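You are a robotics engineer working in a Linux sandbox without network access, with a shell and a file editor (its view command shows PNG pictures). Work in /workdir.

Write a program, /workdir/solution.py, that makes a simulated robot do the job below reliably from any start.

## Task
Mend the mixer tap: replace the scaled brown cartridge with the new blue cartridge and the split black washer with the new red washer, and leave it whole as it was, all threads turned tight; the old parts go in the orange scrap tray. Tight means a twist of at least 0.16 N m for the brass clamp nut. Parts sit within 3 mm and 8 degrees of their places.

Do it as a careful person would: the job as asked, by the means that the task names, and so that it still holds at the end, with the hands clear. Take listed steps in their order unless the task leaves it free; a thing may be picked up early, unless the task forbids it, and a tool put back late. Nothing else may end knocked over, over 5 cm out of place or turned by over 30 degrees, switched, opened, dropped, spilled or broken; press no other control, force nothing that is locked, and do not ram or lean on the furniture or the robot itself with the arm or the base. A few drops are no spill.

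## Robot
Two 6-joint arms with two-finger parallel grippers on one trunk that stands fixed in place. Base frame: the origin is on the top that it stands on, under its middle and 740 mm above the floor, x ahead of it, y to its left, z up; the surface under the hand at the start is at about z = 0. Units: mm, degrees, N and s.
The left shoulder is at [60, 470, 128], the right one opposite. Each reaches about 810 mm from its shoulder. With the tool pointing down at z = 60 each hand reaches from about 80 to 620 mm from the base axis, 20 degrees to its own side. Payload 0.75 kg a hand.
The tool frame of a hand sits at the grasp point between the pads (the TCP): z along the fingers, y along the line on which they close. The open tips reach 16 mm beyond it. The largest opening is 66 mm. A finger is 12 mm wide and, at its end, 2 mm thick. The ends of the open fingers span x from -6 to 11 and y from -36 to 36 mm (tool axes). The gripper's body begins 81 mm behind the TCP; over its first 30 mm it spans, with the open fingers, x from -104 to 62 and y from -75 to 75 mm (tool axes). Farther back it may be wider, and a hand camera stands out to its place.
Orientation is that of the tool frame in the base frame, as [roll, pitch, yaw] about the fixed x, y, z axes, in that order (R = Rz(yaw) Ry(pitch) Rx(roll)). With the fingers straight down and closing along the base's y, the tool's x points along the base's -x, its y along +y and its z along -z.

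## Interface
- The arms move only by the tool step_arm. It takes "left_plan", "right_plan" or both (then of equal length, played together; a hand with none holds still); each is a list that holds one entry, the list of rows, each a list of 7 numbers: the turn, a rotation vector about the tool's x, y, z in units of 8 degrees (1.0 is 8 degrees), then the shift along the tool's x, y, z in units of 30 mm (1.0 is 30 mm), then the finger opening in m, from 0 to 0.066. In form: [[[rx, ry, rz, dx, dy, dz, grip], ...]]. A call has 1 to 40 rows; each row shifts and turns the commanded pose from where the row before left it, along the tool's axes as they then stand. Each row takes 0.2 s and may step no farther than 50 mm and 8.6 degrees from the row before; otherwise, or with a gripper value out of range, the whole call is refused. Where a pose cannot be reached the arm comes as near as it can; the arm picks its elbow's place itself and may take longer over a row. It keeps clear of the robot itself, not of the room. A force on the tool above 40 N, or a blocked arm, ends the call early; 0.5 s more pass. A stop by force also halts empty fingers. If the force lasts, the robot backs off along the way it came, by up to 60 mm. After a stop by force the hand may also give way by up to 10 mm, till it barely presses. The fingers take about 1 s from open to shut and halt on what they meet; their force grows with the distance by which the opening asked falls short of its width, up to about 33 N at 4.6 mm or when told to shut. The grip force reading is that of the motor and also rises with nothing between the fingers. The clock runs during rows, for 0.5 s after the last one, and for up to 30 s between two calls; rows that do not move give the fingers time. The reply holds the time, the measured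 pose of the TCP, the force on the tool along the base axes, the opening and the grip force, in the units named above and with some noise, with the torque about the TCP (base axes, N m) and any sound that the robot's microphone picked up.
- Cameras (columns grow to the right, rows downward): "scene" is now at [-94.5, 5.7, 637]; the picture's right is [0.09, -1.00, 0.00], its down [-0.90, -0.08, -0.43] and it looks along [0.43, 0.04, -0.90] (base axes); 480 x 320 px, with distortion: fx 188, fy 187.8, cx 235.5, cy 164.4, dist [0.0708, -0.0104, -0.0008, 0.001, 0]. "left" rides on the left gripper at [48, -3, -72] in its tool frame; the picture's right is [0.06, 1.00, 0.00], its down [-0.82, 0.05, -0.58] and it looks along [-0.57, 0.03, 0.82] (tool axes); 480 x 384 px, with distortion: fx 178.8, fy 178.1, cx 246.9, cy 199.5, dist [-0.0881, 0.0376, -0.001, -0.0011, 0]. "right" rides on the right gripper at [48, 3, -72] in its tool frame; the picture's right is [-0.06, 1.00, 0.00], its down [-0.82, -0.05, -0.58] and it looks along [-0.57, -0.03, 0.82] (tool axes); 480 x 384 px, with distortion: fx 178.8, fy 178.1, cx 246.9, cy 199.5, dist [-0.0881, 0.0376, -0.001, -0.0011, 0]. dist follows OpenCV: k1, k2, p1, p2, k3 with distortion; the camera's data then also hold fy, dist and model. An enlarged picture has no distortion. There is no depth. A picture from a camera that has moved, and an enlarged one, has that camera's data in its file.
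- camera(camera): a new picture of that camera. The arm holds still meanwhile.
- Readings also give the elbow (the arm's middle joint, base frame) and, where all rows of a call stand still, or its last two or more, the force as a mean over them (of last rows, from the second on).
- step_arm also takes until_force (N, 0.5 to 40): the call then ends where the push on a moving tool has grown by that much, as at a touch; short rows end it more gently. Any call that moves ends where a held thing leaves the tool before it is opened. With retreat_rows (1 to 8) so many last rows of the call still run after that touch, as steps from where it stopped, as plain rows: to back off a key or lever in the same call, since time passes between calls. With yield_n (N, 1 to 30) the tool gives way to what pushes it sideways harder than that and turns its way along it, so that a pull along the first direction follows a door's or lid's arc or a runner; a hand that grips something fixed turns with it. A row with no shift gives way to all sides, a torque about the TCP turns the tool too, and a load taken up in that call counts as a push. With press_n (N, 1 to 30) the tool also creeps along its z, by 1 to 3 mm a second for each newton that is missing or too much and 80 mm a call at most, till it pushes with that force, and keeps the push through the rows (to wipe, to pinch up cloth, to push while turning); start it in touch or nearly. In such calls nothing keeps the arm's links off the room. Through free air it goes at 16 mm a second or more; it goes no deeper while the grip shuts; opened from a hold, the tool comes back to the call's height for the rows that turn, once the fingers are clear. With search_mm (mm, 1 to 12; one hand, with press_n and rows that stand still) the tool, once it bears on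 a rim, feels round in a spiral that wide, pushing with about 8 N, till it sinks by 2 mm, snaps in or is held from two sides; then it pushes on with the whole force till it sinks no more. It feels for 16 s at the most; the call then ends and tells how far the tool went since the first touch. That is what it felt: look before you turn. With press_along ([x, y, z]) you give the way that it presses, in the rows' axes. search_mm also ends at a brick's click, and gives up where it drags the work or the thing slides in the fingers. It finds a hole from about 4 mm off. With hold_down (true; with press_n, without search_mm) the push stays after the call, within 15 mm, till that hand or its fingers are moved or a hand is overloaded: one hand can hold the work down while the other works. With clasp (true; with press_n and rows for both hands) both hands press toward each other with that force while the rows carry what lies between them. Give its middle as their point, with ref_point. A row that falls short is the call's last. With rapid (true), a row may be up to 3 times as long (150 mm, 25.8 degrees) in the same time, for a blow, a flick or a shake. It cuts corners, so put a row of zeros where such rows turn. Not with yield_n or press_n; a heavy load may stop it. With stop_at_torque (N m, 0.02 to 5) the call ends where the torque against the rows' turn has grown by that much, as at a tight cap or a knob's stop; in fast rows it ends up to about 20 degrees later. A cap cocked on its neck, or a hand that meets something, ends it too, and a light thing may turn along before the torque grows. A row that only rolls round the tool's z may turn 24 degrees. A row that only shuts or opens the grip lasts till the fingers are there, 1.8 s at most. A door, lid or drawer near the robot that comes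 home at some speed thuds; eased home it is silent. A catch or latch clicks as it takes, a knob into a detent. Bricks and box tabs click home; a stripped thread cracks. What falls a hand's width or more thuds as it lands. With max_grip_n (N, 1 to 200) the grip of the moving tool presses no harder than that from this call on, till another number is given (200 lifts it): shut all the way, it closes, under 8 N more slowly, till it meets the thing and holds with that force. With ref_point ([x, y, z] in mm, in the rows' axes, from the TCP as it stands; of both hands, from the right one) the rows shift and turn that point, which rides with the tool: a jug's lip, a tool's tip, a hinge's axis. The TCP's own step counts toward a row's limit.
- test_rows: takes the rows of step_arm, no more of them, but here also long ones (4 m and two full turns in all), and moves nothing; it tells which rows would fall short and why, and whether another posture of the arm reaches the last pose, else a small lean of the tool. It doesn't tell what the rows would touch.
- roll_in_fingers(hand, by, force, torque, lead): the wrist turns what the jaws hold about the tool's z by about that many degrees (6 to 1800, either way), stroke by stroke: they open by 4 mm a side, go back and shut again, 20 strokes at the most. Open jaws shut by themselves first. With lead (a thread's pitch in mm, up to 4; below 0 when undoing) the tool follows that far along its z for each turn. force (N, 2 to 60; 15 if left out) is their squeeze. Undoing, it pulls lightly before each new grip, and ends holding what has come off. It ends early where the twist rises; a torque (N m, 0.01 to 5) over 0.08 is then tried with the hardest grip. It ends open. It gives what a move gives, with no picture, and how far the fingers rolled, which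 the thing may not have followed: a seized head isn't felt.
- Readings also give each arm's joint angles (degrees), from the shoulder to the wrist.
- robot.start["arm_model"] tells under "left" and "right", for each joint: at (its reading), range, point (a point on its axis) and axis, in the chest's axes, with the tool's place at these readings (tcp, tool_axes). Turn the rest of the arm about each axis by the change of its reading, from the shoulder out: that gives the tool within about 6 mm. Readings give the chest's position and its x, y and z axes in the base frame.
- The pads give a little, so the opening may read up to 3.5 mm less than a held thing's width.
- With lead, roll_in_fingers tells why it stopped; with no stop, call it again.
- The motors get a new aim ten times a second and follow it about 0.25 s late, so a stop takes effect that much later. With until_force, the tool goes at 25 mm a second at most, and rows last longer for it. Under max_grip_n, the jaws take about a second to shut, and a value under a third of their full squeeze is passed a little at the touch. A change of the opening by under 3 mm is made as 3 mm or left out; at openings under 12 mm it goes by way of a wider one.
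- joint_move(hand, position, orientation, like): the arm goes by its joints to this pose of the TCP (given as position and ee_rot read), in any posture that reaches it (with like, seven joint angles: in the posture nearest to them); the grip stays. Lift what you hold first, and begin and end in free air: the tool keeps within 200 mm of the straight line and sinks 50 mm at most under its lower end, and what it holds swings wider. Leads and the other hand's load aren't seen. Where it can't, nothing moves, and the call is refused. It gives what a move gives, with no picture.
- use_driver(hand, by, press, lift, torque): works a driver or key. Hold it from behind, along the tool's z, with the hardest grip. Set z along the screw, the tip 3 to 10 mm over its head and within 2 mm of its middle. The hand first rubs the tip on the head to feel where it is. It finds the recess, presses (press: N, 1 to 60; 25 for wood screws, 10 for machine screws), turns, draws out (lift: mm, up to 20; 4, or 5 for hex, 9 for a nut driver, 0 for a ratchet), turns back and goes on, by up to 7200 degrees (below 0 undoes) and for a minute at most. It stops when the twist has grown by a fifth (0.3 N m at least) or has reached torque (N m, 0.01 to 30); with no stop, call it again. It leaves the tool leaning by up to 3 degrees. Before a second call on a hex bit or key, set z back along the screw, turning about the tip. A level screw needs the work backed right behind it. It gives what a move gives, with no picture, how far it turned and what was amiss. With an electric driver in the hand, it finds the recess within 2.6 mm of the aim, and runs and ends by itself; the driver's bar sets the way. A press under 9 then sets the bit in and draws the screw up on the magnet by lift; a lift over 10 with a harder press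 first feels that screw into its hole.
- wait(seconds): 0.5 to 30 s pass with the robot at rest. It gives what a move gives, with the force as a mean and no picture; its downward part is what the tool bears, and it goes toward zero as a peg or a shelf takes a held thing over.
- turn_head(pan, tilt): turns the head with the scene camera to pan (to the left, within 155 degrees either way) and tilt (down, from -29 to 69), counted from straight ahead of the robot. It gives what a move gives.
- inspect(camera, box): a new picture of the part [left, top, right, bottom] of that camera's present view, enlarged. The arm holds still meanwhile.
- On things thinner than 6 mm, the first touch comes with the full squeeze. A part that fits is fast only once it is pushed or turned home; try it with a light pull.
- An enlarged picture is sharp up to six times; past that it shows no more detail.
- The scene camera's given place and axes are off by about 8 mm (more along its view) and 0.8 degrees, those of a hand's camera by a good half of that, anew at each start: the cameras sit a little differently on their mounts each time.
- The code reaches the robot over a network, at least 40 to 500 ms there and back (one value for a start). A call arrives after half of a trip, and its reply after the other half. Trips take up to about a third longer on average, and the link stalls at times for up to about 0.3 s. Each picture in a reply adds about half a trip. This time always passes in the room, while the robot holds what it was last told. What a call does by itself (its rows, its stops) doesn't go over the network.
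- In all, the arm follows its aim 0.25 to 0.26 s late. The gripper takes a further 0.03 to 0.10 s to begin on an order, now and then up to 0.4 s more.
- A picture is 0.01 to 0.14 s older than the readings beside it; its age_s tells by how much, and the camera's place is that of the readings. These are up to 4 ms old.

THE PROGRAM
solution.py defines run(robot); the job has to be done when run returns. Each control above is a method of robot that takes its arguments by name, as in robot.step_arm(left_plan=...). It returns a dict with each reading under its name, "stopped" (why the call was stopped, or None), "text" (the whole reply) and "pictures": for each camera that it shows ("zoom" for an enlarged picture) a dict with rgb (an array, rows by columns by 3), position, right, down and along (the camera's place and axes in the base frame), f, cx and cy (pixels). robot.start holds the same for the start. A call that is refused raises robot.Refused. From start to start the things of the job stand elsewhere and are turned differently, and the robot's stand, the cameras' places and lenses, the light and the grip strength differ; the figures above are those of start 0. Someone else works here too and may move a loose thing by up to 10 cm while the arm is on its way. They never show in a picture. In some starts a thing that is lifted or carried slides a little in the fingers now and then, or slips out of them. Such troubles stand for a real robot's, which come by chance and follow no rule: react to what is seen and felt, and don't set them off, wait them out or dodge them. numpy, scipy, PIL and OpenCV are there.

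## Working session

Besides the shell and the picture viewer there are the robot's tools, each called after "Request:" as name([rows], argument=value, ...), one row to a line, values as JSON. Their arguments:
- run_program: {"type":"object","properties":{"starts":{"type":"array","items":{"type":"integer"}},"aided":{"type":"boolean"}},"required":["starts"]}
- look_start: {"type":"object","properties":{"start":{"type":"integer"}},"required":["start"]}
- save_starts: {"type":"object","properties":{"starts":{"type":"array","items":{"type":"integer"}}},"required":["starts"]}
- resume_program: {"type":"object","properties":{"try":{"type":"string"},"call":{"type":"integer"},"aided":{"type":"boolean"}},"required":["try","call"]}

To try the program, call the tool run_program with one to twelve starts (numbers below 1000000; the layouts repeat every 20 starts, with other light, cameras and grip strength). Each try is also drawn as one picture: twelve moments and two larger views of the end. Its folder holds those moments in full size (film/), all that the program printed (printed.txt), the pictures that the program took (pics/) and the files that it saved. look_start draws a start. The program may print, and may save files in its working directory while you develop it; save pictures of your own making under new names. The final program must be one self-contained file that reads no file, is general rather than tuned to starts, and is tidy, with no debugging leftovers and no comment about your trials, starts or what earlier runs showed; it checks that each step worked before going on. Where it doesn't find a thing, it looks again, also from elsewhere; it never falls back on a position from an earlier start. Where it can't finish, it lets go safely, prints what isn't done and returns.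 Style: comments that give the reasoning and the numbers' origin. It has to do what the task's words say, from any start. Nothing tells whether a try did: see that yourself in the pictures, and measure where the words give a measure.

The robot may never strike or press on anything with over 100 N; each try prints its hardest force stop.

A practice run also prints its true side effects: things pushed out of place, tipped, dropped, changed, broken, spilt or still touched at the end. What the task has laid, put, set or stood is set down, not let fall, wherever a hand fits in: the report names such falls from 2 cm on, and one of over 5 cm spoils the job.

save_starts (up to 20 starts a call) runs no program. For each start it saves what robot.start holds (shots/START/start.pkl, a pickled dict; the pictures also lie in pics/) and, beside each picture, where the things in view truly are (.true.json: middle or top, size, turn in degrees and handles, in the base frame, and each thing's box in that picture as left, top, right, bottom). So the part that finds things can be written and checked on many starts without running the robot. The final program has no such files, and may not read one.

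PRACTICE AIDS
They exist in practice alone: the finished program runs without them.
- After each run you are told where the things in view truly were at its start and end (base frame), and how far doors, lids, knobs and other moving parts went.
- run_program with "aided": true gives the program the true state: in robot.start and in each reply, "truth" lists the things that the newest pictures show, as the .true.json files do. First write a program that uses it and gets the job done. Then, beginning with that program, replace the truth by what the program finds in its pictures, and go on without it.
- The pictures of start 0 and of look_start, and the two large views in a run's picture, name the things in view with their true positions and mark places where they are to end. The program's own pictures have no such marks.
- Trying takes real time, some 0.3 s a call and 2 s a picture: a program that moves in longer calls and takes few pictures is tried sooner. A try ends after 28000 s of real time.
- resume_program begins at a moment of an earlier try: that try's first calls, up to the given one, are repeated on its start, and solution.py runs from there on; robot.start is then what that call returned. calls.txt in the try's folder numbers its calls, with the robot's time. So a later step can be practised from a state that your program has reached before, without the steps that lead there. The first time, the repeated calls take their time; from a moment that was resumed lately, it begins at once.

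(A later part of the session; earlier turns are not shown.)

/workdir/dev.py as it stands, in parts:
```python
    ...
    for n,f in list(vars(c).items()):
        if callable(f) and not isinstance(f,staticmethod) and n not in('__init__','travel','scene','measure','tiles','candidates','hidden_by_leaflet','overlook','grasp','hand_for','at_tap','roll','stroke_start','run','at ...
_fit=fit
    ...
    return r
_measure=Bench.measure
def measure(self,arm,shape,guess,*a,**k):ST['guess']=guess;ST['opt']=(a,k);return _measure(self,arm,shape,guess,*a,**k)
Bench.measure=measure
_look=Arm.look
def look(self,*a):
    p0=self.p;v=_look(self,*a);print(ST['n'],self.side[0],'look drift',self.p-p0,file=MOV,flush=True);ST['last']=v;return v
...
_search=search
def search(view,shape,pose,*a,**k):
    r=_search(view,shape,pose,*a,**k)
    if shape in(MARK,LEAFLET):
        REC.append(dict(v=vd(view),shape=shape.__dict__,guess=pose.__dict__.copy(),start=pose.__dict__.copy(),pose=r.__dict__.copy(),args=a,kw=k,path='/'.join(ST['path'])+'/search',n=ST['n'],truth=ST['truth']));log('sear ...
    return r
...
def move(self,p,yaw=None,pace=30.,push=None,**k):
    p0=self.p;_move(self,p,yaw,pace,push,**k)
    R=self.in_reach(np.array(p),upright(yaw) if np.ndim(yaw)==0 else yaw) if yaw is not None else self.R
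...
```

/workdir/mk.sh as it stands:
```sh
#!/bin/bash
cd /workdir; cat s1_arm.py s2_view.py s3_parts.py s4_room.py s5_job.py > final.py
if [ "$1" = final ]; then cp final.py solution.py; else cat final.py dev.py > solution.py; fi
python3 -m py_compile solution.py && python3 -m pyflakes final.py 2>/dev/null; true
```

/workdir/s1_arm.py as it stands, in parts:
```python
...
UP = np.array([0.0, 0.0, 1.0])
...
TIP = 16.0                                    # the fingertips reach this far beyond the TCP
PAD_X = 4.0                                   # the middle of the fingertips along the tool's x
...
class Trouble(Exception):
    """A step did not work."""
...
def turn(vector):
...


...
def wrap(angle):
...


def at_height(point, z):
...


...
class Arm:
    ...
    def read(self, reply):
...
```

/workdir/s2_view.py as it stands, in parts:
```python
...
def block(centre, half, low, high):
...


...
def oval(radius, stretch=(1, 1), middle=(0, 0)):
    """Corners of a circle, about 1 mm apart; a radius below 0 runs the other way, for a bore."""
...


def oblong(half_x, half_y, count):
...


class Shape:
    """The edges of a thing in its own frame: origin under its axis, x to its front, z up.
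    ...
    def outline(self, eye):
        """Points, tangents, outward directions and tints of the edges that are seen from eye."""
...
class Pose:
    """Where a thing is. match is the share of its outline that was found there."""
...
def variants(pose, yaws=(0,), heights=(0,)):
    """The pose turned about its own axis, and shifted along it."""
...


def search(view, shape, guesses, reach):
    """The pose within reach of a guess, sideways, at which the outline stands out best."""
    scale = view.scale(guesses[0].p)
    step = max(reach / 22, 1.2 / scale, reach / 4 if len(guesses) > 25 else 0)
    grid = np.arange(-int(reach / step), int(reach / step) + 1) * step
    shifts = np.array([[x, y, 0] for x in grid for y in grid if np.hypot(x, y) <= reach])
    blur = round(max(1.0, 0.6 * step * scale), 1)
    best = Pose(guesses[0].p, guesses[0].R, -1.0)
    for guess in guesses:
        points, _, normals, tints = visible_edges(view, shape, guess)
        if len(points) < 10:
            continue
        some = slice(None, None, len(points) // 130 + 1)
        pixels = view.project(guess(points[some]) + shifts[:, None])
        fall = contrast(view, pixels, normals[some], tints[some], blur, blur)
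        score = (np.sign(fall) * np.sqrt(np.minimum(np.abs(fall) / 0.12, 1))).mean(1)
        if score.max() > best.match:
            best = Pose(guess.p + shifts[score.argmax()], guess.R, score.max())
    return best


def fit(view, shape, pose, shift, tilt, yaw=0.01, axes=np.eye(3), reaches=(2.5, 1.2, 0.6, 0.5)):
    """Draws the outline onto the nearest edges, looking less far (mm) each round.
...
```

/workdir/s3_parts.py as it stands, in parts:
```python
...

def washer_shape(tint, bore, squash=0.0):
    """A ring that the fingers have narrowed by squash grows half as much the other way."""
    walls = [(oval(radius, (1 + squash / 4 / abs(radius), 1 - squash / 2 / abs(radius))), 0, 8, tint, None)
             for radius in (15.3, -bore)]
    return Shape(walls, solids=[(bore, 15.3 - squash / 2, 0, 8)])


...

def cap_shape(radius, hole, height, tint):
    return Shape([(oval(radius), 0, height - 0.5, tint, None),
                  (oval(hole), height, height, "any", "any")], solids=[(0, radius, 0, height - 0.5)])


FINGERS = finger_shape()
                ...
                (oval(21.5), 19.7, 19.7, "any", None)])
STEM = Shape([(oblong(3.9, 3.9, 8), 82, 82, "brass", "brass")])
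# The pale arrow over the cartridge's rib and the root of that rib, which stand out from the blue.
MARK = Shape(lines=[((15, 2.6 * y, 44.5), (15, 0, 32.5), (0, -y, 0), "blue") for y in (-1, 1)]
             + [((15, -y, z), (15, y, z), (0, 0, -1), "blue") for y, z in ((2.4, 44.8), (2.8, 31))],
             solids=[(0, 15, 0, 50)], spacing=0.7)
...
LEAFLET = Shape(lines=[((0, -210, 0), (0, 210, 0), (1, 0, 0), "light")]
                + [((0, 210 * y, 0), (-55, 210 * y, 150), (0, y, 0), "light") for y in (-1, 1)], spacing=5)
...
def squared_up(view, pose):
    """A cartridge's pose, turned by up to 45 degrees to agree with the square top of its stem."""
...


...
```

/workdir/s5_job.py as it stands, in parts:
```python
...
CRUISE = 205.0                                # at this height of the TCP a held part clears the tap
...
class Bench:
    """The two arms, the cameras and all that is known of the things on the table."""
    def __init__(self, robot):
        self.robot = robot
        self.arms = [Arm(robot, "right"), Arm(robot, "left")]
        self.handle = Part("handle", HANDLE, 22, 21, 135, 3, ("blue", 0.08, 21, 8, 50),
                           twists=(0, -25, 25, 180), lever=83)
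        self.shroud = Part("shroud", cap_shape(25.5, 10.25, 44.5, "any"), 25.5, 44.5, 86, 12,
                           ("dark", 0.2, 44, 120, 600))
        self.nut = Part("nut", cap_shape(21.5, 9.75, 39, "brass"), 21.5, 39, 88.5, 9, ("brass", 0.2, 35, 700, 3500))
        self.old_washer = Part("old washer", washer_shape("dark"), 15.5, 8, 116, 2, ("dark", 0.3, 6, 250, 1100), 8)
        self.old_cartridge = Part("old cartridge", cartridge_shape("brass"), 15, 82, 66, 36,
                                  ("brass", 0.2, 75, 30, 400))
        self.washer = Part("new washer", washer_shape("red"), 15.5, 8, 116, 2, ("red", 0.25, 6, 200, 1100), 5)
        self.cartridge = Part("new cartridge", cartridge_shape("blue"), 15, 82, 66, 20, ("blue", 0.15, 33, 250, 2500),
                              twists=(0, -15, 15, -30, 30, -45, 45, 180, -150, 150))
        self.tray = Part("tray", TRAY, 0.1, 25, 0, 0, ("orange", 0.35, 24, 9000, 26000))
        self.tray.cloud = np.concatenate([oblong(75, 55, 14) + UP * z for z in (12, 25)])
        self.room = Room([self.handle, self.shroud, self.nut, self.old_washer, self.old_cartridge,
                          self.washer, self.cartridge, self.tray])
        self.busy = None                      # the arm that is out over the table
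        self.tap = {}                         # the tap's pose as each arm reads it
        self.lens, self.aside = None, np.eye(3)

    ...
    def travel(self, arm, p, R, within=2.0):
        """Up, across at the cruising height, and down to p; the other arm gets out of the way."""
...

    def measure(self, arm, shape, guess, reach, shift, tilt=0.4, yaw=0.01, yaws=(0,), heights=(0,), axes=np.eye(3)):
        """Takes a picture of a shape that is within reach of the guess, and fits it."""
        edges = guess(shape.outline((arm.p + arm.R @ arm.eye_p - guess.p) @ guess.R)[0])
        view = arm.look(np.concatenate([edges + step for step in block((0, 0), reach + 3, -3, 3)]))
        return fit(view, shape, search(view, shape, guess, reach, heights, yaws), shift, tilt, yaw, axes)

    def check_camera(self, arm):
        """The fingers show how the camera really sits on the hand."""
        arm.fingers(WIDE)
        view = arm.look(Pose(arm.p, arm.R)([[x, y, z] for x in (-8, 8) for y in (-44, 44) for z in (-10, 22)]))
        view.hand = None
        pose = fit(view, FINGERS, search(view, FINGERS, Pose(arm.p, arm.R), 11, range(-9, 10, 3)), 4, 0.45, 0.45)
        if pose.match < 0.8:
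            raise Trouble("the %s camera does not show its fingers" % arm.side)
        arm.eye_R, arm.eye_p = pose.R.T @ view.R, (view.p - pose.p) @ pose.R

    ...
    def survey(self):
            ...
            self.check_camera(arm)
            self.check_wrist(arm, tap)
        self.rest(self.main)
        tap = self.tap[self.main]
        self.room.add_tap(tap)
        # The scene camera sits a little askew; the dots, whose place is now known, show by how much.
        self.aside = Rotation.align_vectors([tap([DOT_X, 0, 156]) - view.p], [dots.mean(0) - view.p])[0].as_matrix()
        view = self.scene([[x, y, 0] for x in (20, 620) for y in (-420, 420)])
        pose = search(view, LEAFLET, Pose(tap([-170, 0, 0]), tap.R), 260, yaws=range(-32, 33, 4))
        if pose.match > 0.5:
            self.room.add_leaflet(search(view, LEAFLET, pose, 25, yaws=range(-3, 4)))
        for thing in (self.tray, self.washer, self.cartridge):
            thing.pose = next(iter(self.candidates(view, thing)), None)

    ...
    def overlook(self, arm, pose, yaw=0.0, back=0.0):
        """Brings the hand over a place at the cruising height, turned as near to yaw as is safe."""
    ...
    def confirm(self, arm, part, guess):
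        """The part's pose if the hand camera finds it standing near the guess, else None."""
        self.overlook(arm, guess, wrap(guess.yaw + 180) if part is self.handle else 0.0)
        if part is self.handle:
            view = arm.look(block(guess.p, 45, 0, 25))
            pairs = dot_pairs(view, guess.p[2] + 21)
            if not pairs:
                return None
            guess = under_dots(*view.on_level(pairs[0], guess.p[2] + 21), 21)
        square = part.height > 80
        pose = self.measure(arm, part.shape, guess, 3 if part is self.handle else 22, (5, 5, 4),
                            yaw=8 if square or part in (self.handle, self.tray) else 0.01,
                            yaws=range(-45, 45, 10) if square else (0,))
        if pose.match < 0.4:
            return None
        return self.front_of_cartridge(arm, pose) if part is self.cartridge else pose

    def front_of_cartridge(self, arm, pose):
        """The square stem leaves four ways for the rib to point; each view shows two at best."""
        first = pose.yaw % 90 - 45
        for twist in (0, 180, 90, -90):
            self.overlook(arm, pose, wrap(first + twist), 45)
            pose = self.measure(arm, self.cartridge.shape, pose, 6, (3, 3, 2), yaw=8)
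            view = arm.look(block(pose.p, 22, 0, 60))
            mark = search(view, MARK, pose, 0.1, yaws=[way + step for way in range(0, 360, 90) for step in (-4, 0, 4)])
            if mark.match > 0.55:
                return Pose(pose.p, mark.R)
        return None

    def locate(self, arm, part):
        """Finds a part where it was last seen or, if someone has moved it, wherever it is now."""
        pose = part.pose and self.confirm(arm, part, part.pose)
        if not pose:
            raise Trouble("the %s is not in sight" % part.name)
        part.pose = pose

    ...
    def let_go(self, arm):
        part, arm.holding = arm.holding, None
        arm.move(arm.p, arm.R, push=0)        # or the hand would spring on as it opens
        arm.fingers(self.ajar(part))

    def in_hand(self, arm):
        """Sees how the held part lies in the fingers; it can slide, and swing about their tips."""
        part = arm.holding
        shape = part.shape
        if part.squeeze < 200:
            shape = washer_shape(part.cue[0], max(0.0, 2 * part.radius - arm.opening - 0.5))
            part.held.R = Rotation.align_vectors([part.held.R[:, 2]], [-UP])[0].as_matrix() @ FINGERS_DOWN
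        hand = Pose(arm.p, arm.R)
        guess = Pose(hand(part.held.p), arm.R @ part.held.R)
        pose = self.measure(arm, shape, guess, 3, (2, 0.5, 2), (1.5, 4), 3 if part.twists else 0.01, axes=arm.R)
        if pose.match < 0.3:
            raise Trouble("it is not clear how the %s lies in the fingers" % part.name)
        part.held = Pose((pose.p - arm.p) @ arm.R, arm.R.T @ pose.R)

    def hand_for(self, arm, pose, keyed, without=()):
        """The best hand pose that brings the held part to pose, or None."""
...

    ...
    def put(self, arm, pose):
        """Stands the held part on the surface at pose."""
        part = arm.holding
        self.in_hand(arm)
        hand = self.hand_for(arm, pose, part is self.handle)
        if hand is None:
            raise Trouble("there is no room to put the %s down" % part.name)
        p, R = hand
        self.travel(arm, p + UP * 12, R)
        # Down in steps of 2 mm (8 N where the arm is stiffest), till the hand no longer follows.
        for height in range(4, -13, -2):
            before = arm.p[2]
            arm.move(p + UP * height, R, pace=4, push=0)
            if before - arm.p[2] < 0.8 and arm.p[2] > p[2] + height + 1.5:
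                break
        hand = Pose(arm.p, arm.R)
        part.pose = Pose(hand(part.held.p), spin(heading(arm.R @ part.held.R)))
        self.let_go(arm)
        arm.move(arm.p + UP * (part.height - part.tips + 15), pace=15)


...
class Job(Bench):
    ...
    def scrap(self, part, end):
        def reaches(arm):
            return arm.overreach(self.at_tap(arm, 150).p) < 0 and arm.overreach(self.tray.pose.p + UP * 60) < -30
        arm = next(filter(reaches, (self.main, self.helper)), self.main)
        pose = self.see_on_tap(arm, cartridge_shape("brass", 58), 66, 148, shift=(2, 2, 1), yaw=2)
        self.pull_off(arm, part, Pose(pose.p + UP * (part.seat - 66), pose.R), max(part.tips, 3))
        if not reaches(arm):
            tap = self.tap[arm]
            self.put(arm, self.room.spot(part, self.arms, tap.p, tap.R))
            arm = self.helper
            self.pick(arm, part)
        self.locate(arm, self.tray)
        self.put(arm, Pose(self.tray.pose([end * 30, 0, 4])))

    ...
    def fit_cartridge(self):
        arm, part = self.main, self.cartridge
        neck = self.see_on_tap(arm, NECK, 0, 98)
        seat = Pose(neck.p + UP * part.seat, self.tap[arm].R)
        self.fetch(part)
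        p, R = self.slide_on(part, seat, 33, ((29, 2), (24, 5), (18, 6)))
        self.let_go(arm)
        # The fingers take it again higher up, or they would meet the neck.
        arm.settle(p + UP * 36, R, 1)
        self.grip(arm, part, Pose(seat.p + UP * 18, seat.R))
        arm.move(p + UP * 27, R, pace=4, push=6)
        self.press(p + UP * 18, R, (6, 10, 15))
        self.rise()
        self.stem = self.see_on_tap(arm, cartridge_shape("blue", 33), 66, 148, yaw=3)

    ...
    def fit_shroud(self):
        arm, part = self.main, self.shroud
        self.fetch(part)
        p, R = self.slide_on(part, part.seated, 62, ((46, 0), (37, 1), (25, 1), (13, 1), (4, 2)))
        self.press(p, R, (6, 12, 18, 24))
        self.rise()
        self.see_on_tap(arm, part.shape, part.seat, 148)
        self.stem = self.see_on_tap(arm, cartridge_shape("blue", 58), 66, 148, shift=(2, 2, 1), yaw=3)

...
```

View /tmp/m.png

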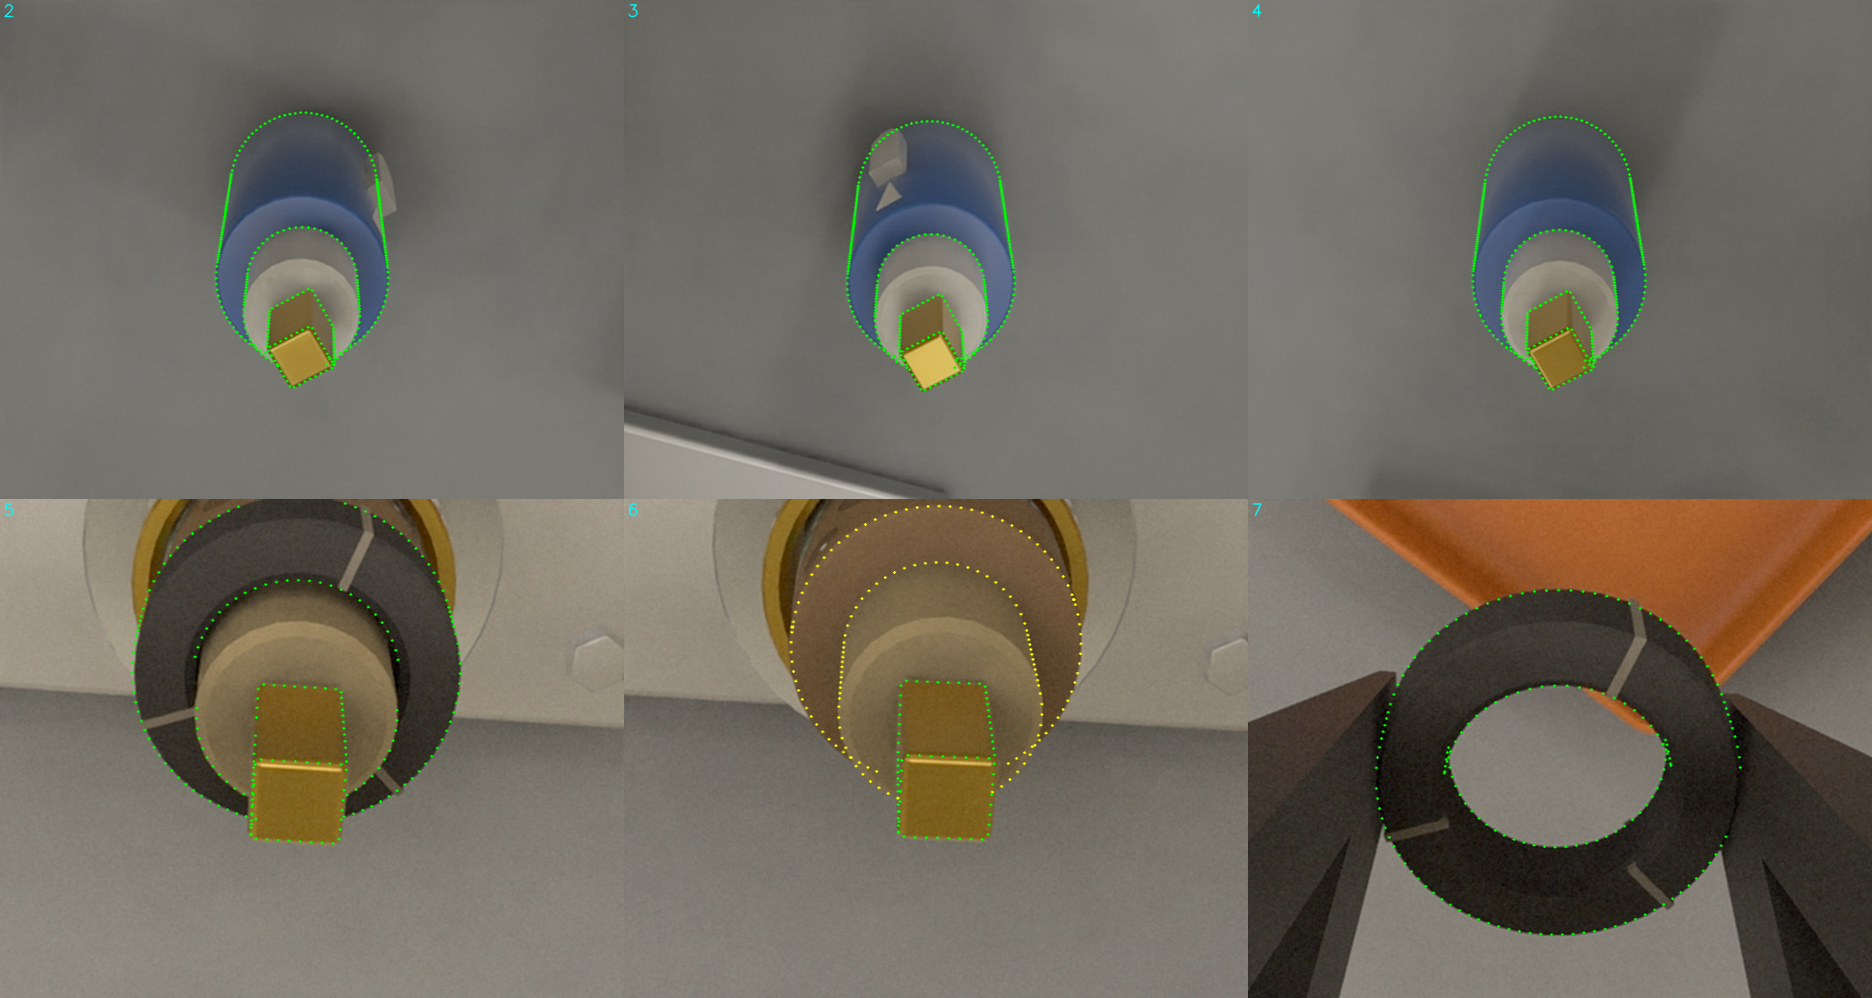

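```bash
cd /workdir && python3 - <<'E'
import re
s=open('s3_parts.py').read()
a=s.index('def washer_shape');b=s.index('def cap_shape')
s=s[:a]+'''def washer_shape(tint, squash=0.0):
    """A ring that the fingers have narrowed by squash grows half as much the other way."""
    walls = [(oval(radius, (1 + squash / 4 / abs(radius), 1 - squash / 2 / abs(radius))), 0.7, 7.2, tint, None)
             for radius in (16.1, -10.2)]
    return Shape(walls, solids=[(10.2, 16.1 - squash / 2, 0.7, 7.2)])


def cartridge_shape(body, neck, bare=0.0):
    """A cartridge of these tints that is covered up to the height bare."""
    walls = [(oblong(3.8, 3.8, 8), 66.4, 81.6, "brass", "brass"),
             (oval(9.45), 50.3 if bare < 50 else 65.4, 65.4, neck, None)]
    if bare < 50:
        walls.append((oval(14.75), bare, 50, body, None))
    return Shape(walls, solids=[(0, 14.75, 0, 50), (0, 9.45, 50, 65.6), (0, 4.1, 65, 82)])


'''+s[b:]
s=s.replace('STEM = Shape([(oblong(3.9, 3.9, 8), 82, 82,','STEM = Shape([(oblong(3.8, 3.8, 8), 81.6, 81.6,')
open('s3_parts.py','w').write(s)
s=open('s2_view.py').read()
s=s.replace('''        if score.max() > best.match:
            best = Pose(guess.p + shifts[score.argmax()], guess.R, score.max())''','''        if score.max() - doubt > best.match:
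            best = Pose(guess.p + shifts[score.argmax()], guess.R, score.max() - doubt)''')
s=s.replace('''    for guess in guesses:
        points, _, normals''','''    for guess, doubt in zip(guesses, np.broadcast_to(doubts, len(guesses))):
        points, _, normals''').replace('def search(view, shape, guesses, reach):','def search(view, shape, guesses, reach, doubts=0.0):')
open('s2_view.py','w').write(s)
s=open('s5_job.py').read()
s=s.replace('cap_shape(21.5, 9.75, 39, "brass"), 21.5','cap_shape(21.85, 9.75, 39, "brass"), 21.8')
s=s.replace('washer_shape("dark"), 15.5','washer_shape("dark"), 16').replace('washer_shape("red"), 15.5','washer_shape("red"), 16')
s=s.replace('cartridge_shape("brass")','cartridge_shape("any", "any")').replace('cartridge_shape("blue")','cartridge_shape("blue", "light")')
s=s.replace('cartridge_shape("brass", 58)','cartridge_shape("any", "any", 58)').replace('cartridge_shape("blue", 33)','cartridge_shape("blue", "light", 33)').replace('cartridge_shape("blue", 58)','cartridge_shape("blue", "light", 58)')
a=s.index('    def measure(');b=s.index('    def check_camera')
s=s[:a]+'''    def sight(self, arm, shape, guess, margin):
        """An enlarged picture of a shape that is no farther than margin from the guess."""
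        edges = guess(shape.outline((arm.p + arm.R @ arm.eye_p - guess.p) @ guess.R)[0])
        return arm.look(np.concatenate([edges + step for step in block((0, 0), margin + 3, -3, 3)]))

    def measure(self, arm, shape, guess, reach, shift, tilt=0.4, yaw=0.01, heights=(0,)):
        self.view = self.sight(arm, shape, guess, reach)
        found = search(self.view, shape, variants(guess, heights=heights), reach)
        return fit(self.view, shape, found, shift, tilt, yaw)

'''+s[b:]
s=s.replace('search(view, FINGERS, Pose(arm.p, arm.R), 11, range(-9, 10, 3))','search(view, FINGERS, variants(Pose(arm.p, arm.R), heights=range(-9, 10, 3)), 11)')
s=s.replace('search(view, LEAFLET, Pose(tap([-170, 0, 0]), tap.R), 260, yaws=range(-32, 33, 4))','search(view, LEAFLET, variants(Pose(tap([-170, 0, 0]), tap.R), range(-32, 33, 4)), 260)')
s=s.replace('search(view, LEAFLET, pose, 25, yaws=range(-3, 4))','search(view, LEAFLET, variants(pose, range(-3, 4)), 25)')
a=s.index('        square = part.height > 80');b=s.index('    def locate(')
s=s[:a]+'''        pose = self.measure(arm, part.shape, guess, 3 if part is self.handle else 22, (5, 5, 4),
                            yaw=8 if part in (self.handle, self.tray) else 0.01)
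        if pose.match < 0.4:
            return None
        return self.front_of_cartridge(arm, squared_up(self.view, pose)) if part is self.cartridge else pose

    def front_of_cartridge(self, arm, pose):
        """The square stem leaves four ways for the rib to point; each view shows two at best."""
        first = pose.yaw % 90 - 45
        for twist in (0, 180, 45, -135, -45, 135):
            self.overlook(arm, pose, wrap(first + twist), 45)
            pose = self.measure(arm, self.cartridge.shape, pose, 6, (3, 3, 2))
            if pose.match < 0.4:
                return None
            pose = squared_up(self.view, pose)
            mark = search(self.view, MARK, variants(pose, range(0, 360, 90)), 1.0)
            if mark.match > 0.55:
                return Pose(pose.p, mark.R)
        return None

'''+s[b:]
s=s.replace('''        arm.move(arm.p, arm.R, push=0)        # or the hand would spring on as it opens
''','')
a=s.index('        guess = Pose(hand(part.held.p), arm.R @ part.held.R)');b=s.index('        if pose.match < 0.3:\n            raise Trouble("it is not clear')
s=s[:a]+'''        guess, tips = Pose(hand(part.held.p), arm.R @ part.held.R), hand([PAD_X, 0, TIP - 2])
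        view = self.sight(arm, shape, guess, 8)
        changes = np.array([(swing, slide) for swing in range(-30, 31, 5) for slide in (0, 3, 6, 9)])
        guesses = [Pose(tips + turn(arm.R[:, 1] * swing) @ (guess.p - tips) + arm.R[:, 2] * slide,
                        turn(arm.R[:, 1] * swing) @ guess.R) for swing, slide in changes]
        pose = search(view, shape, guesses, 3, np.abs(changes) @ [0.002, 0.005])
        pose = fit(view, shape, pose, (2, 0.5, 2), (1.5, 4), 3 if part.twists else 0.01, arm.R)
'''+s[b:]
a=s.index('        self.in_hand(arm)\n        hand = self.hand_for(arm, pose, part is self.handle)');b=s.index('            before = arm.p[2]\n            arm.move(p + UP * height, R, pace=4, push=0)')
s=s[:a]+'''        for height in (CRUISE, 0):            # it may have shifted on the way, so look at the end of that
            self.in_hand(arm)
            hand = self.hand_for(arm, pose, part is self.handle)
            if hand is None:
                raise Trouble("there is no room to put the %s down" % part.name)
            p, R = hand
            self.travel(arm, at_height(p, max(height, p[2] + 12)), R, 5 if height else 2)
        # Down in steps of 2 mm (8 N where the arm is stiffest), till the hand no longer follows.
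        for height in range(6, -13, -2):
'''+s[b:]
open('s5_job.py','w').write(s)
s=open('dev.py').read()
s=s.replace("def search(view,shape,pose,*a,**k):\n    r=_search(view,shape,pose,*a,**k)","def search(view,shape,gs,*a,**k):\n    r=_search(view,shape,gs,*a,**k);pose=gs[0]")
s=s.replace("'travel','scene',","'travel','sight','scene',")
s=s.replace("_measure=Bench.measure\ndef measure(self,arm,shape,guess,*a,**k):ST['guess']=guess;ST['opt']=(a,k);return _measure(self,arm,shape,guess,*a,**k)\nBench.measure=measure","_sight=Bench.sight\ndef sight(self,arm,shape,guess,*a,**k):ST['guess']=guess;ST['opt']=(a,k);return _sight(self,arm,shape,guess,*a,**k)\nBench.sight=sight")
open('dev.py','w').write(s)
E
./mk.sh
```

```text
(no output)
```

Request:
run_program(starts=[0], aided=true)

```text
start 0: the program ran to its end; ended at 506 s after 370 calls; force stops 1, the hardest at 56 N; side effects: mixer nut is still touched; picture: runs/027_start0/film.png
truly, at the start (base frame, mm): new blue cartridge middle [202.0, -143.0, 41.0], turned 46.0 degrees; new red washer middle [108.0, -177.0, 4.0], turned 168.0 degrees; chrome shroud middle [230.0, 0.0, 108.0], turned -90.0 degrees; mixer handle middle [199.0, 0.0, 145.0], turned -90.0 degrees; scrap tray top [151.0, 247.0, 4.0], turned -124.0 degrees; leaflet middle [530.0, -131.0, 133.0], turned -79.0 degrees; orange scrap tray middle [151.0, 247.0, 13.0], turned -124.0 degrees
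truly, at the end (base frame, mm): new blue cartridge middle [228.0, 0.0, 107.0], turned -91.0 degrees; new red washer middle [231.0, 0.0, 120.0], turned 166.0 degrees; brass clamp nut middle [230.0, 0.0, 108.0], turned -107.0 degrees; chrome shroud middle [332.0, -328.0, 22.0], turned -90.0 degrees; mixer handle middle [229.0, -235.0, 11.0], turned -90.0 degrees; scaled brown cartridge middle [130.0, 227.0, 45.0], turned -75.0 degrees; split black washer middle [163.0, 279.0, 8.0], turned -59.0 degrees; scrap tray top [147.0, 254.0, 4.0], turned -123.0 degrees; orange scrap tray middle [147.0, 254.0, 13.0], turned -123.0 degrees; leaflet middle [530.0, -131.0, 133.0], turned -79.0 degrees
EXC <run_path>.Lost: it left the fingers
```

```bash
cd /workdir && sed -n '/> scrap old washer/,$p' runs/027_start0/log.txt | cut -c1-170 | grep -v -e '> let_go' -e '> grip' | head -190
```

```text
 143   205  > scrap old washer 1
 143   205   > see_on_tap l  66 148
 144   207    > rest r
 150   215    fit#13 s0.85 P[228.5   1.0  66.2] y-180 t0.2 m0.93 d [0.3 0.1 0.8] rot [ 0.1 -0.2  0.4]
 150   215   < see_on_tap P[228.5   1.0  66.2] y-180 t0.2 m0.93
 150   215   > pull_off l old washer P[228.5   1.0 116.2] y-180 t0.2 m0.00 3
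 154   222     shut l 30.6 at [232.4   1.1 134.3] yaw 0
 155   224   > locate l tray
 155   224    > confirm l tray P[145.8 243.7   0.0] y56 t0.0 m16369.49
 158   227         T split black washer [146.0, 243.0, 194.0] y -90.0 t 1 [190.0, 198.0]
 158   227     fit#14 s0.89 P[147.8 248.3   0.9] y56 t0.0 m0.82 d [2.0 4.7 0.9] rot [ 0.0 -0.0 -0.4]
 158   227    < confirm P[147.8 248.3   0.9] y56 t0.0 m0.82
 158   227   > put l P[164.7 273.2   5.0] y0 t0.0 m0.00
 158   227    > in_hand l
 159   227     fit#15 s0.86 P[141.5 243.5 190.7] y-0 t0.7 m0.82 d [-0.7  0.2  1.2] rot [ 1.0  1.1 -0.0]
 160   229    > in_hand l
 161   229         T split black washer [168.0, 275.0, 192.0] y -60.0 t 1 [188.0, 197.0]
 161   229     fit#16 s0.86 P[163.3 273.9 188.6] y30 t0.3 m0.78 d [ 0.1  0.4 -0.1] rot [ 0.5  0.2 -0.0]
 164   233    push 0 to [168.2 275.7  27.8] err [-0.9 -0.8 -0.8] F [0.3 1.1 5.4] op 30.6
 165   234    push 0 to [168.2 275.7  25.8] err [-0.8 -0.2 -0.2] F [ 0.6 -1.5  5.0] op 30.6
 166   235    push 0 to [168.2 275.7  23.8] err [ 0.0  0.3 -0.7] F [ 0.5 -0.8  4.9] op 30.6
 167   236    push 0 to [168.2 275.7  21.8] err [-0.1 -1.0  0.1] F [ 0.1 -0.1  9.8] op 30.6
 168   237    push 0 to [168.2 275.7  19.8] err [ 0.1 -1.2  1.4] F [ 0.2  0.1 14.7] op 30.6
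 169   238    push 0 to [168.2 275.7  17.8] err [ 0.2 -1.4  3.1] F [-2.1  2.9 27.8] op 30.7
 171   241  > scrap old cartridge -1
 171   241   > see_on_tap l  66 148
 177   248        T scaled brown cartridge [228.0, 0.0, 107.0] y -90.0 t 0 [66.0, 148.0]
 177   248        T orange scrap tray [147.0, 254.0, 13.0] y -123.0 t 0 [0.0, 25.0]
 177   248    fit#17 s0.77 P[228.6   1.2  66.1] y-180 t0.1 m0.83 d [0.4 0.3 0.7] rot [-0.0 -0.1  0.3]
 177   248   < see_on_tap P[228.6   1.2  66.1] y-180 t0.1 m0.83
 177   248   > pull_off l old cartridge P[228.6   1.2  66.1] y-180 t0.1 m0.00 36
 184   257     shut l 28.6 at [232.7   0.7 119.4] yaw -0
 187   261   > locate l tray
 187   261    > confirm l tray P[147.8 248.3   0.9] y56 t0.0 m0.82
 190   265         T scaled brown cartridge [146.0, 248.0, 199.0] y -90.0 t 2 [157.0, 240.0]
 190   265         T split black washer [163.0, 279.0, 8.0] y -59.0 t 0 [4.0, 12.0]
 190   265     fit#18 s0.79 P[143.9 255.0   0.5] y57 t0.1 m0.76 d [-3.9  6.7 -0.5] rot [ 0.0 -0.0  0.7]
 190   265    < confirm P[143.9 255.0   0.5] y57 t0.1 m0.76
 190   265   > put l P[127.4 230.0   4.4] y0 t0.0 m0.00
 190   265    > in_hand l
 191   265         T scaled brown cartridge [146.0, 248.0, 198.0] y -90.0 t 1 [157.0, 240.0]
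 191   265     fit#19 s0.77 P[144.1 247.8 157.1] y-180 t1.7 m0.79 d [0.5 0.3 0.3] rot [-0.2 -1.1  0.0]
 192   266    > in_hand l
 193   266         T scaled brown cartridge [130.0, 232.0, 189.0] y -75.0 t 1 [147.0, 230.0]
 193   266     fit#20 s0.82 P[126.5 233.2 147.4] y-165 t1.2 m0.80 d [-0.4  0.4 -0.2] rot [-0.0  0.2  0.0]
 196   271    push 0 to [132.0 230.9  63.2] err [-0.4 -0.2 -0.6] F [ 0.8 -1.2  4.9] op 28.6
 197   272    push 0 to [132.0 230.9  61.2] err [-0.0 -0.5  0.7] F [-0.2 -0.7  3.8] op 28.6
 198   273    push 0 to [132.0 230.9  59.2] err [ 0.4 -0.3  0.2] F [ 1.2 -0.6  4.6] op 28.6
 199   274    push 0 to [132.0 230.9  57.2] err [ 0.4 -0.2  0.9] F [0.9 0.3 4.9] op 28.6
 200   275    push 0 to [132.0 230.9  55.2] err [ 0.1 -0.2  1.7] F [ 1.4  0.8 12.1] op 28.6
 201   276    push 0 to [132.0 230.9  53.2] err [ 0.4 -1.1  3.3] F [-0.1  1.5 19.5] op 28.6
 203   279  > fit_cartridge
 203   279   > see_on_tap r  0 98
 204   280    > rest l
 210   288    fit#21 s0.69 P[231.7  -3.8  -1.4] y180 t0.2 m1.00 d [-0.7  0.2  5.0] rot [-0.1 -0.1  0.0]
 210   288   < see_on_tap P[231.7  -3.8  -1.4] y180 t0.2 m1.00
 210   288   > fetch new cartridge
 210   288    > pick r new cartridge
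 211   289     > locate r new cartridge
 211   289      > confirm r new cartridge P[ 193.6 -144.5    0.0] y0 t0.0 m759.10
 214   292       fit#22 s0.86 P[ 201.3 -147.8   -0.1] y0 t0.7 m0.79 d [ 7.7 -3.2 -0.1] rot [-0.6  0.4  0.0]
 214   292       fit#23 s0.99 P[ 201.2 -147.7    0.0] y44 t0.7 m1.00 d [-0.1  0.1  0.1] rot [0.0 0.0 2.3]
 214   292       > front_of_cartridge r P[ 201.3 -147.8   -0.1] y44 t0.7 m0.79
 216   293        fit#24 s0.81 P[ 202.0 -148.4   -1.2] y44 t0.9 m0.94 d [ 0.7 -0.7 -1.1] rot [-0.2 -0.1  0.0]
 216   293        fit#25 s0.96 P[ 201.8 -148.4   -0.9] y45 t0.9 m1.00 d [ 0.1 -0.0  0.3] rot [0.0 0.0 0.4]
 216   293        search#26 P[ 202.6 -149.1   -1.2] y135 t0.9 m0.08
 218   299        fit#27 s0.72 P[ 207.3 -147.0   -0.1] y45 t0.6 m0.89 d [5.3 1.4 1.1] rot [0.4 0.2 0.0]
 218   299        fit#28 s0.98 P[ 207.5 -147.1    0.2] y45 t0.6 m1.00 d [-0.1 -0.1  0.3] rot [0.0 0.0 0.5]
 218   299        search#29 P[ 207.0 -147.0   -0.1] y-45 t0.6 m0.73
 218   299       < front_of_cartridge P[ 207.3 -147.0   -0.1] y-45 t0.6 m0.00
 218   299      < confirm P[ 207.3 -147.0   -0.1] y-45 t0.6 m0.00
 222   303     fit#30 s0.80 P[ 207.6 -149.3   -1.5] y-43 t0.6 m0.89 d [ 0.2 -2.3 -1.4] rot [-0.1 -0.3  1.4]
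 227   309      shut r 28.5 at [ 203.8 -147.1   34.0] yaw 150
 228   311   > slide_on new cartridge P[231.7  -3.8  64.6] y180 t0.0 m0.00 33 ((29 2) (24 5) (18 6))
 228   311    > in_hand r
 229   311         T new blue cartridge [201.0, -145.0, 71.0] y 46.0 t 0 [30.0, 112.0]
 229   311     fit#31 s0.58 P[ 206.5 -151.0   28.0] y-43 t0.7 m0.69 d [-0.4 -0.4  0.0] rot [0.3 0.0 0.8]
 233   319    > in_hand r
 234   319         T new blue cartridge [230.0, -1.0, 150.0] y -91.0 t 1 [108.0, 191.0]
 234   319         T brass clamp nut [310.0, -145.0, 19.0] y 180.0 t 0 [0.0, 39.0]
 234   319     fit#32 s0.58 P[232.2  -4.0 105.1] y180 t1.3 m0.60 d [-0.9 -0.2 -1.0] rot [-0.2  1.1 -0.3]
 238   323    push 2 to [233.5  -3.3 129.5] err [-1.6  1.2  1.4] F [0.5 0.5 3.0] op 28.5
 239   325    push 5 to [233.5  -3.3 124.5] err [ 0.1 -0.1  0.3] F [-0.3  0.7  8.8] op 28.5
 240   326    push 6 to [233.5  -3.3 118.5] err [-0.3 -0.5 -0.2] F [-0.9 -4.2  7.6] op 28.5
 240   326   < slide_on ([233.5  -3.3 100.5] R13)
 246   333    shut r 28.5 at [233.5  -3.9 135.7] yaw 13
 247   335   push 6 to [233.5  -3.3 127.5] err [ 0.7 -0.8 -3.5] F [ -3.8 -10.5   3.3] op 28.5
 247   335   > press [233.5  -3.3 118.5] R13 (6 10 15)
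 248   336    push 6 to [233.5  -3.3 118.5] err [ 0.6 -0.9 -1.7] F [ 2.3  1.0 12.2] op 28.5
 249   338    push 10 to [233.5  -3.3 118.5] err [ 0.5 -1.0 -1.7] F [ 5.8 14.3  7.6] op 28.5
 250   339    push 15 to [233.5  -3.3 118.5] err [ 0.5 -1.0 -1.7] F [ 0.2 -3.1  4.8] op 28.5
 250   339   < press False
 250   339   > rise
 252   342   > see_on_tap r  66 148
 256   346        T new blue cartridge [228.0, -1.0, 107.0] y -91.0 t 1 [66.0, 149.0]
 256   346    fit#33 s0.56 P[231.4  -4.2  63.5] y178 t0.2 m0.81 d [-1.1 -0.3  3.9] rot [ 0.2 -0.1 -1.9]
 256   346   < see_on_tap P[231.4  -4.2  63.5] y178 t0.2 m0.81
 256   346  > fit_washer
 256   346   > fetch new washer
 256   346    > pick r new washer
 257   347     > locate r new washer
 257   347      > confirm r new washer P[ 105.4 -182.8    0.0] y0 t0.0 m610.69
 260   350       fit#34 s1.00 P[ 111.6 -183.4   -4.7] y-0 t0.1 m1.00 d [ 6.1 -0.7 -4.7] rot [-0.1 -0.0 -0.0]
 260   350      < confirm P[ 111.6 -183.4   -4.7] y-0 t0.1 m1.00
 264   354     fit#35 s1.00 P[ 112.7 -182.8   -3.3] y0 t0.3 m0.94 d [1.1 0.7 1.4] rot [-0.2  0.1 -0.0]
 269   361      shut r 27.9 at [ 117.4 -181.8   15.0] yaw 0
 270   362   > slide_on new washer P[231.4  -4.2 113.5] y178 t0.2 m0.00 32 ((19 0) (11 1) (6 1) (1 2))
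 270   362    > in_hand r
 271   362         T new red washer [108.0, -177.0, 36.0] y 168.0 t 1 [32.0, 41.0]
 271   362     fit#36 s0.97 P[ 113.2 -181.2   27.6] y-0 t3.8 m0.71 d [ 1.2  0.4 -0.7] rot [-0.1  3.6  0.0]
 275   368    > in_hand r
 276   368         T new red washer [228.0, -1.0, 162.0] y 166.0 t 4 [157.0, 168.0]
 276   368     fit#37 s0.99 P[231.9  -4.1 152.7] y-2 t0.4 m0.67 d [ 0.1  0.1 -0.6] rot [-0.4  0.2 -0.0]
 281   374    push 0 to [234.0  -4.3 151.9] err [-1.3 -0.2  0.1] F [1.7 5.6 4.4] op 31.4
 282   376    push 1 to [234.0  -4.3 143.9] err [-1.0 -0.3  0.2] F [-3.1 -7.8 -0.4] op 31.6
 283   378    push 1 to [234.0  -4.3 138.9] err [-0.1  0.3  3.7] F [0.8 4.6 8.3] op 31.7
 284   380    > in_hand r
 285   380         T new red washer [229.0, -2.0, 160.0] y 165.0 t 16 [151.0, 169.0]
 285   380     fit#38 s0.96 P[232.9  -4.9 152.0] y-3 t17.2 m0.99 d [0.4 0.4 1.8] rot [ -0.9 -17.3  -0.0]
 289   385    push 0 to [238.8  -4.6 148.3] err [-0.2  1.3  0.1] F [ 0.6 -0.8  2.4] op 31.6
 290   386    push 1 to [238.8  -4.6 140.3] err [ 0.3  0.1 -2.0] F [ 9.5 19.1  2.3] op 31.6
 291   388    push 1 to [238.8  -4.6 135.3] err [ 0.5  0.2 -1.8] F [0.1 1.2 2.1] op 31.6
 292   389    push 2 to [238.8  -4.6 130.3] err [ 1.3  0.2 -0.8] F [0.6 0.0 5.0] op 31.6
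 292   389   < slide_on ([238.8  -4.6 129.3] R-2)
 292   389   > press [238.8  -4.6 130.3] R-2 (5)
 293   390    push 5 to [238.8  -4.6 130.3] err [ 1.2 -0.4 -1.1] F [3.6 7.7 1.0] op 31.6
 293   390   < press False
 293   390   > rise
 295   394   > see_on_tap r  116 148
 298   396        T new red washer [231.0, -1.0, 120.0] y 166.0 t 1 [116.0, 125.0]
 298   396    fit#39 s0.65 P[233.2  -4.1 112.2] y180 t1.4 m0.84 d [ 0.7 -0.2  2.6] rot [ 0.6 -1.3 -0.0]
 298   396   < see_on_tap P[233.2  -4.1 112.2] y180 t1.4 m0.84
 298   396  > fit_nut
 298   396   > fetch nut
 298   396    > pick r nut
 299   398     > locate r nut
 299   398      > confirm r nut P[ 311.3 -149.6   -0.3] y180 t0.0 m0.00
 302   400       fit#40 s0.94 P[ 308.9 -149.5    4.2] y180 t0.5 m0.77 d [-2.4  0.2  4.5] rot [ 0.0 -0.5 -0.0]
 302   400      < confirm P[ 308.9 -149.5    4.2] y180 t0.5 m0.77
 306   404     fit#41 s0.59 P[ 310.4 -149.4    1.1] y180 t0.2 m0.74 d [ 1.5  0.1 -3.1] rot [-0.3  0.4 -0.0]
 317   415      shut r 42.7 at [ 314.9 -149.6   26.1] yaw -0
 318   416   > slide_on nut P[231.0  -3.1  87.7] y180 t0.3 m0.59 60 ((44 0) (33 0) (24 0) (15 0) (9 1) (5 3))
 318   416    > in_hand r
 319   416         T brass clamp nut [309.0, -146.0, 47.0] y 180.0 t 0 [28.0, 67.0]
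 319   416     fit#42 s0.86 P[ 309.6 -150.1   27.7] y180 t0.9 m0.76 d [ 0.2 -0.0 -0.6] rot [-0.1 -0.1  0.0]
 323   422    > in_hand r
 324   422         T brass clamp nut [230.0, 0.0, 174.0] y 180.0 t 1 [154.0, 194.0]
 324   422     fit#43 s0.75 P[231.1  -2.6 152.8] y180 t0.3 m0.72 d [-0.9  0.6 -0.1] rot [0.3 0.3 0.0]
 326   425    push 0 to [235.1  -3.3 157.7] err [1.3 0.6 0.9] F [ 6.3 17.7  3.0] op 42.7
 327   427    push 0 to [235.1  -3.3 146.7] err [0.1 0.7 1.3] F [-0.3 -1.6  3.1] op 42.7
 328   429    push 0 to [235.1  -3.3 137.7] err [-0.4  1.4  1.2] F [-1.2 -2.6  2.5] op 42.7
 329   430    push 0 to [235.1  -3.3 128.7] err [ 0.9 -0.2  1.6] F [0.2 1.9 4.3] op 42.7
 330   431    push 1 to [235.1  -3.3 122.7] err [ 0.2 -0.1 -0.4] F [1.1 1.8 4.1] op 42.7
 331   433    push 3 to [235.1  -3.3 118.7] err [ 0.5 -0.4 -1.3] F [0.0 0.8 8.3] op 42.7
 331   433   < slide_on ([235.1  -3.3 113.7] R-0)
 331   433   > press [235.1  -3.3 118.7] R-0 (5)
 332   434    push 5 to [235.1  -3.3 118.7] err [-0.0 -0.6  0.0] F [-1.2 -4.5 -5.6] op 42.7
 332   434   < press False
 336   441    shut r 42.6 at [231.1  -4.4 115.0] yaw -152
 337   442   push 3 to [231.1  -4.4 115.0] err [0.0 0.0 0.0] F [2.7 9.9 2.2] op 42.6
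 338   446   roll 270 twist 0.03 p [233.9  -5.5 115.7] F [-1.6 -6.5 -2.5] q5 135.5 aim 135.8 op 42.6
 343   454    shut r 42.6 at [232.9  -3.4 115.6] yaw -152
 344   455   push 3 to [232.9  -3.4 115.6] err [ 0.0 -0.1  0.0] F [-1.6 -5.3 -0.5] op 42.6
 345   458   roll 270 twist 0.12 p [233.3  -3.6 115.1] F [-0.3 -4.6 -0.1] q5 135.0 aim 135.5 op 42.7
 349   466    shut r 42.6 at [231.8  -4.5 115.2] yaw -151
 350   467   push 3 to [231.8  -4.5 115.2] err [0.0 0.0 0.0] F [1.8 6.8 3.8] op 42.6
 351   470   roll 270 twist 0.07 p [234.1  -5.0 114.6] F [2.6 3.2 0.3] q5 134.8 aim 135.2 op 42.6
 355   478    shut r 42.8 at [233.1  -3.6 116.9] yaw -152
 356   479   push 3 to [233.1  -3.6 116.9] err [0.1 0.0 0.0] F [-2.5 -4.6 -0.2] op 42.8
 357   482   roll 270 twist 0.08 p [233.3  -3.8 116.1] F [3.9 9.7 1.3] q5 134.9 aim 135.4 op 42.7
 362   490    shut r 42.8 at [232.6  -3.9 116.7] yaw -152
 363   492   push 3 to [232.6  -3.9 116.7] err [0.0 0.0 0.0] F [-0.6 -2.5 -0.2] op 42.8
 364   495   roll 270 twist 0.19 p [233.3  -4.2 115.6] F [ 0.0 -0.5 -0.4] q5 134.4 aim 135.6 op 42.7
 368   503    shut r 42.7 at [232.4  -3.9 115.3] yaw -152
 369   504   push 3 to [232.4  -3.9 115.3] err [ 0.1 -0.1  0.0] F [ 0.2 -0.3  1.5] op 42.7
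 370   506   STOP stopped in row 7 (right hand): the force on the tool passed its limit at 56 N (the readings are from after the stop); the commanded pose is now the meas
 370   506   !! fit_nut Lost it left the fingers
 370   506  Traceback Traceback (most recent call last):
  File "solution.py", line 1297, in run
    try:_run(Spy(robot))
        ~~~~^^^^^^^^^^^^
  File "solution.py", line 1211, in run
    Job(robot).run()
    ~~~~~~~~~~~~~~^^
  File "solution.py", line 1204, in run
    self.fit_nut()
    ~~~~~~~~~~~~^^
  File "solution.py", line 1232, in g
    try:r=f(self,*a,**k)
          ~^^^^^^^^^^^^^
```

```bash
cd /workdir && tail -8 runs/027_start0/calls.txt | cut -c1-600; grep STOP runs/027_start0/log.txt; tail -25 runs/027_start0/moves.txt | cut -c1-200; ls runs/027_start0
```

```text
363 491.5 s step_arm
364 494.9 s step_arm
365 496.4 s step_arm
366 499.8 s step_arm
367 500.6 s step_arm
368 502.7 s step_arm
369 503.8 s step_arm
370 506.1 s step_arm
 370   506   STOP stopped in row 7 (right hand): the force on the tool passed its limit at 56 N (the readings are from after the stop); the commanded pose is now the measured one
335 r to [231.0  -3.1 115.7] d [-4.2  0.6 -3.5] err [-0.7 -0.3 -2.0] rot [ 0.1 -0.1  0.1] push None F [3.1 7.3 3.3] lag [ 0.20  0.78  0.28  0.04 -0.22  0.25]
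336 r fingers 0 drift [ 0.8 -1.0  1.3]
337 r to [231.1  -4.4 115.0] d [0.0 0.0 0.0] err [0.0 0.0 0.0] rot [0.0 0.0 0.0] push 3 F [2.7 9.9 2.2] lag [ 0.13  0.29  0.50  0.10 -0.23 -0.06]
339 r fingers 61.6 drift [0.3 0.5 4.1]
341 r to [231.0  -3.1 115.7] d [-3.6  1.4 -4.5] err [1.4 0.0 4.2] rot [ 0.1 -0.1 -0.0] push None F [-1.8 -7.3  1.1] lag [ 0.20  0.77  0.28 -0.01 -0.22  0.25]
342 r to [231.0  -3.1 115.7] d [-1.4 -0.0 -4.2] err [0.7 0.8 1.6] rot [ 0.3 -0.2 -0.0] push None F [0.7 0.9 3.6] lag [ 0.20  0.78  0.28  0.07 -0.22  0.25]
343 r fingers 0 drift [ 1.2 -1.1 -1.7]
344 r to [232.9  -3.4 115.6] d [0.0 0.0 0.0] err [ 0.0 -0.1  0.0] rot [ 0.0 -0.0 -0.0] push 3 F [-1.6 -5.3 -0.5] lag [ 0.15  0.26 -0.01  0.18  0.07 -0.07]
346 r fingers 61.6 drift [0.0 0.1 0.1]
348 r to [231.0  -3.1 115.7] d [-2.5  1.5  1.9] err [ 0.3 -0.8 -0.6] rot [-0.1 -0.2  0.2] push None F [ -3.6 -11.2  -2.2] lag [ 0.20  0.77 -0.28  0.17  0.22 -0.18]
349 r fingers 0 drift [ 0.5 -0.6  0.1]
350 r to [231.8  -4.5 115.2] d [0.0 0.0 0.0] err [0.0 0.0 0.0] rot [0.0 0.0 0.0] push 3 F [1.8 6.8 3.8] lag [ 0.08  0.30  0.27  0.11 -0.18  0.08]
352 r fingers 61.6 drift [-0.2  0.1  0.2]
354 r to [231.0  -3.1 115.7] d [-2.8  2.1 -1.2] err [0.3 0.9 1.3] rot [ 0.4  0.0 -0.0] push None F [ 0.0 -3.1  2.5] lag [ 0.20  0.75  0.28  0.17 -0.22  0.25]
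355 r fingers 0 drift [ 1.8 -1.4 -0.1]
356 r to [233.1  -3.6 116.9] d [0.0 0.0 0.0] err [0.1 0.0 0.0] rot [ 0.0 -0.0  0.0] push 3 F [-2.5 -4.6 -0.2] lag [ 0.21  0.19  0.42  0.16 -0.24  0.03]
358 r fingers 61.6 drift [-0.1  0.0  0.1]
360 r to [231.0  -3.1 115.7] d [-2.2  0.9 -2.5] err [ 0.0 -1.3 -0.4] rot [-0.3  0.0  0.2] push None F [ 4.5 12.0  2.8] lag [ 0.20  0.03  0.28  0.06 -0.22  0.25]
361 r to [231.0  -3.1 115.7] d [-0.0  1.3  0.4] err [0.4 0.0 1.0] rot [-0.0 -0.0 -0.3] push None F [ -3.3 -10.4  -3.8] lag [ 0.20  0.40 -0.28  0.05 -0.22  0.25]
362 r fingers 0 drift [ 1.2 -0.8  0.0]
363 r to [232.6  -3.9 116.7] d [0.0 0.0 0.0] err [0.0 0.0 0.0] rot [0.0 0.0 0.0] push 3 F [-0.6 -2.5 -0.2] lag [ 0.13  0.34  0.19  0.18 -0.07  0.02]
365 r fingers 61.6 drift [ 0.0  0.0 -0.1]
367 r to [231.0  -3.1 115.7] d [-2.7  1.3  0.2] err [-0.6  0.0 -0.2] rot [-0.2 -0.2  0.2] push None F [ 3.7  8.1 -2.1] lag [ 0.20 -0.70  0.25  0.17 -0.22  0.25]
368 r fingers 0 drift [ 2.0 -0.8 -0.2]
369 r to [232.4  -3.9 115.3] d [0.0 0.0 0.0] err [ 0.1 -0.1  0.0] rot [ 0.0 -0.0 -0.0] push 3 F [ 0.2 -0.3  1.5] lag [ 0.21  0.29  0.24  0.04 -0.07  0.10]
calls.txt
film
film.png
log.txt
moves.txt
pics
printed.txt
rec.pkl
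solution.py
```

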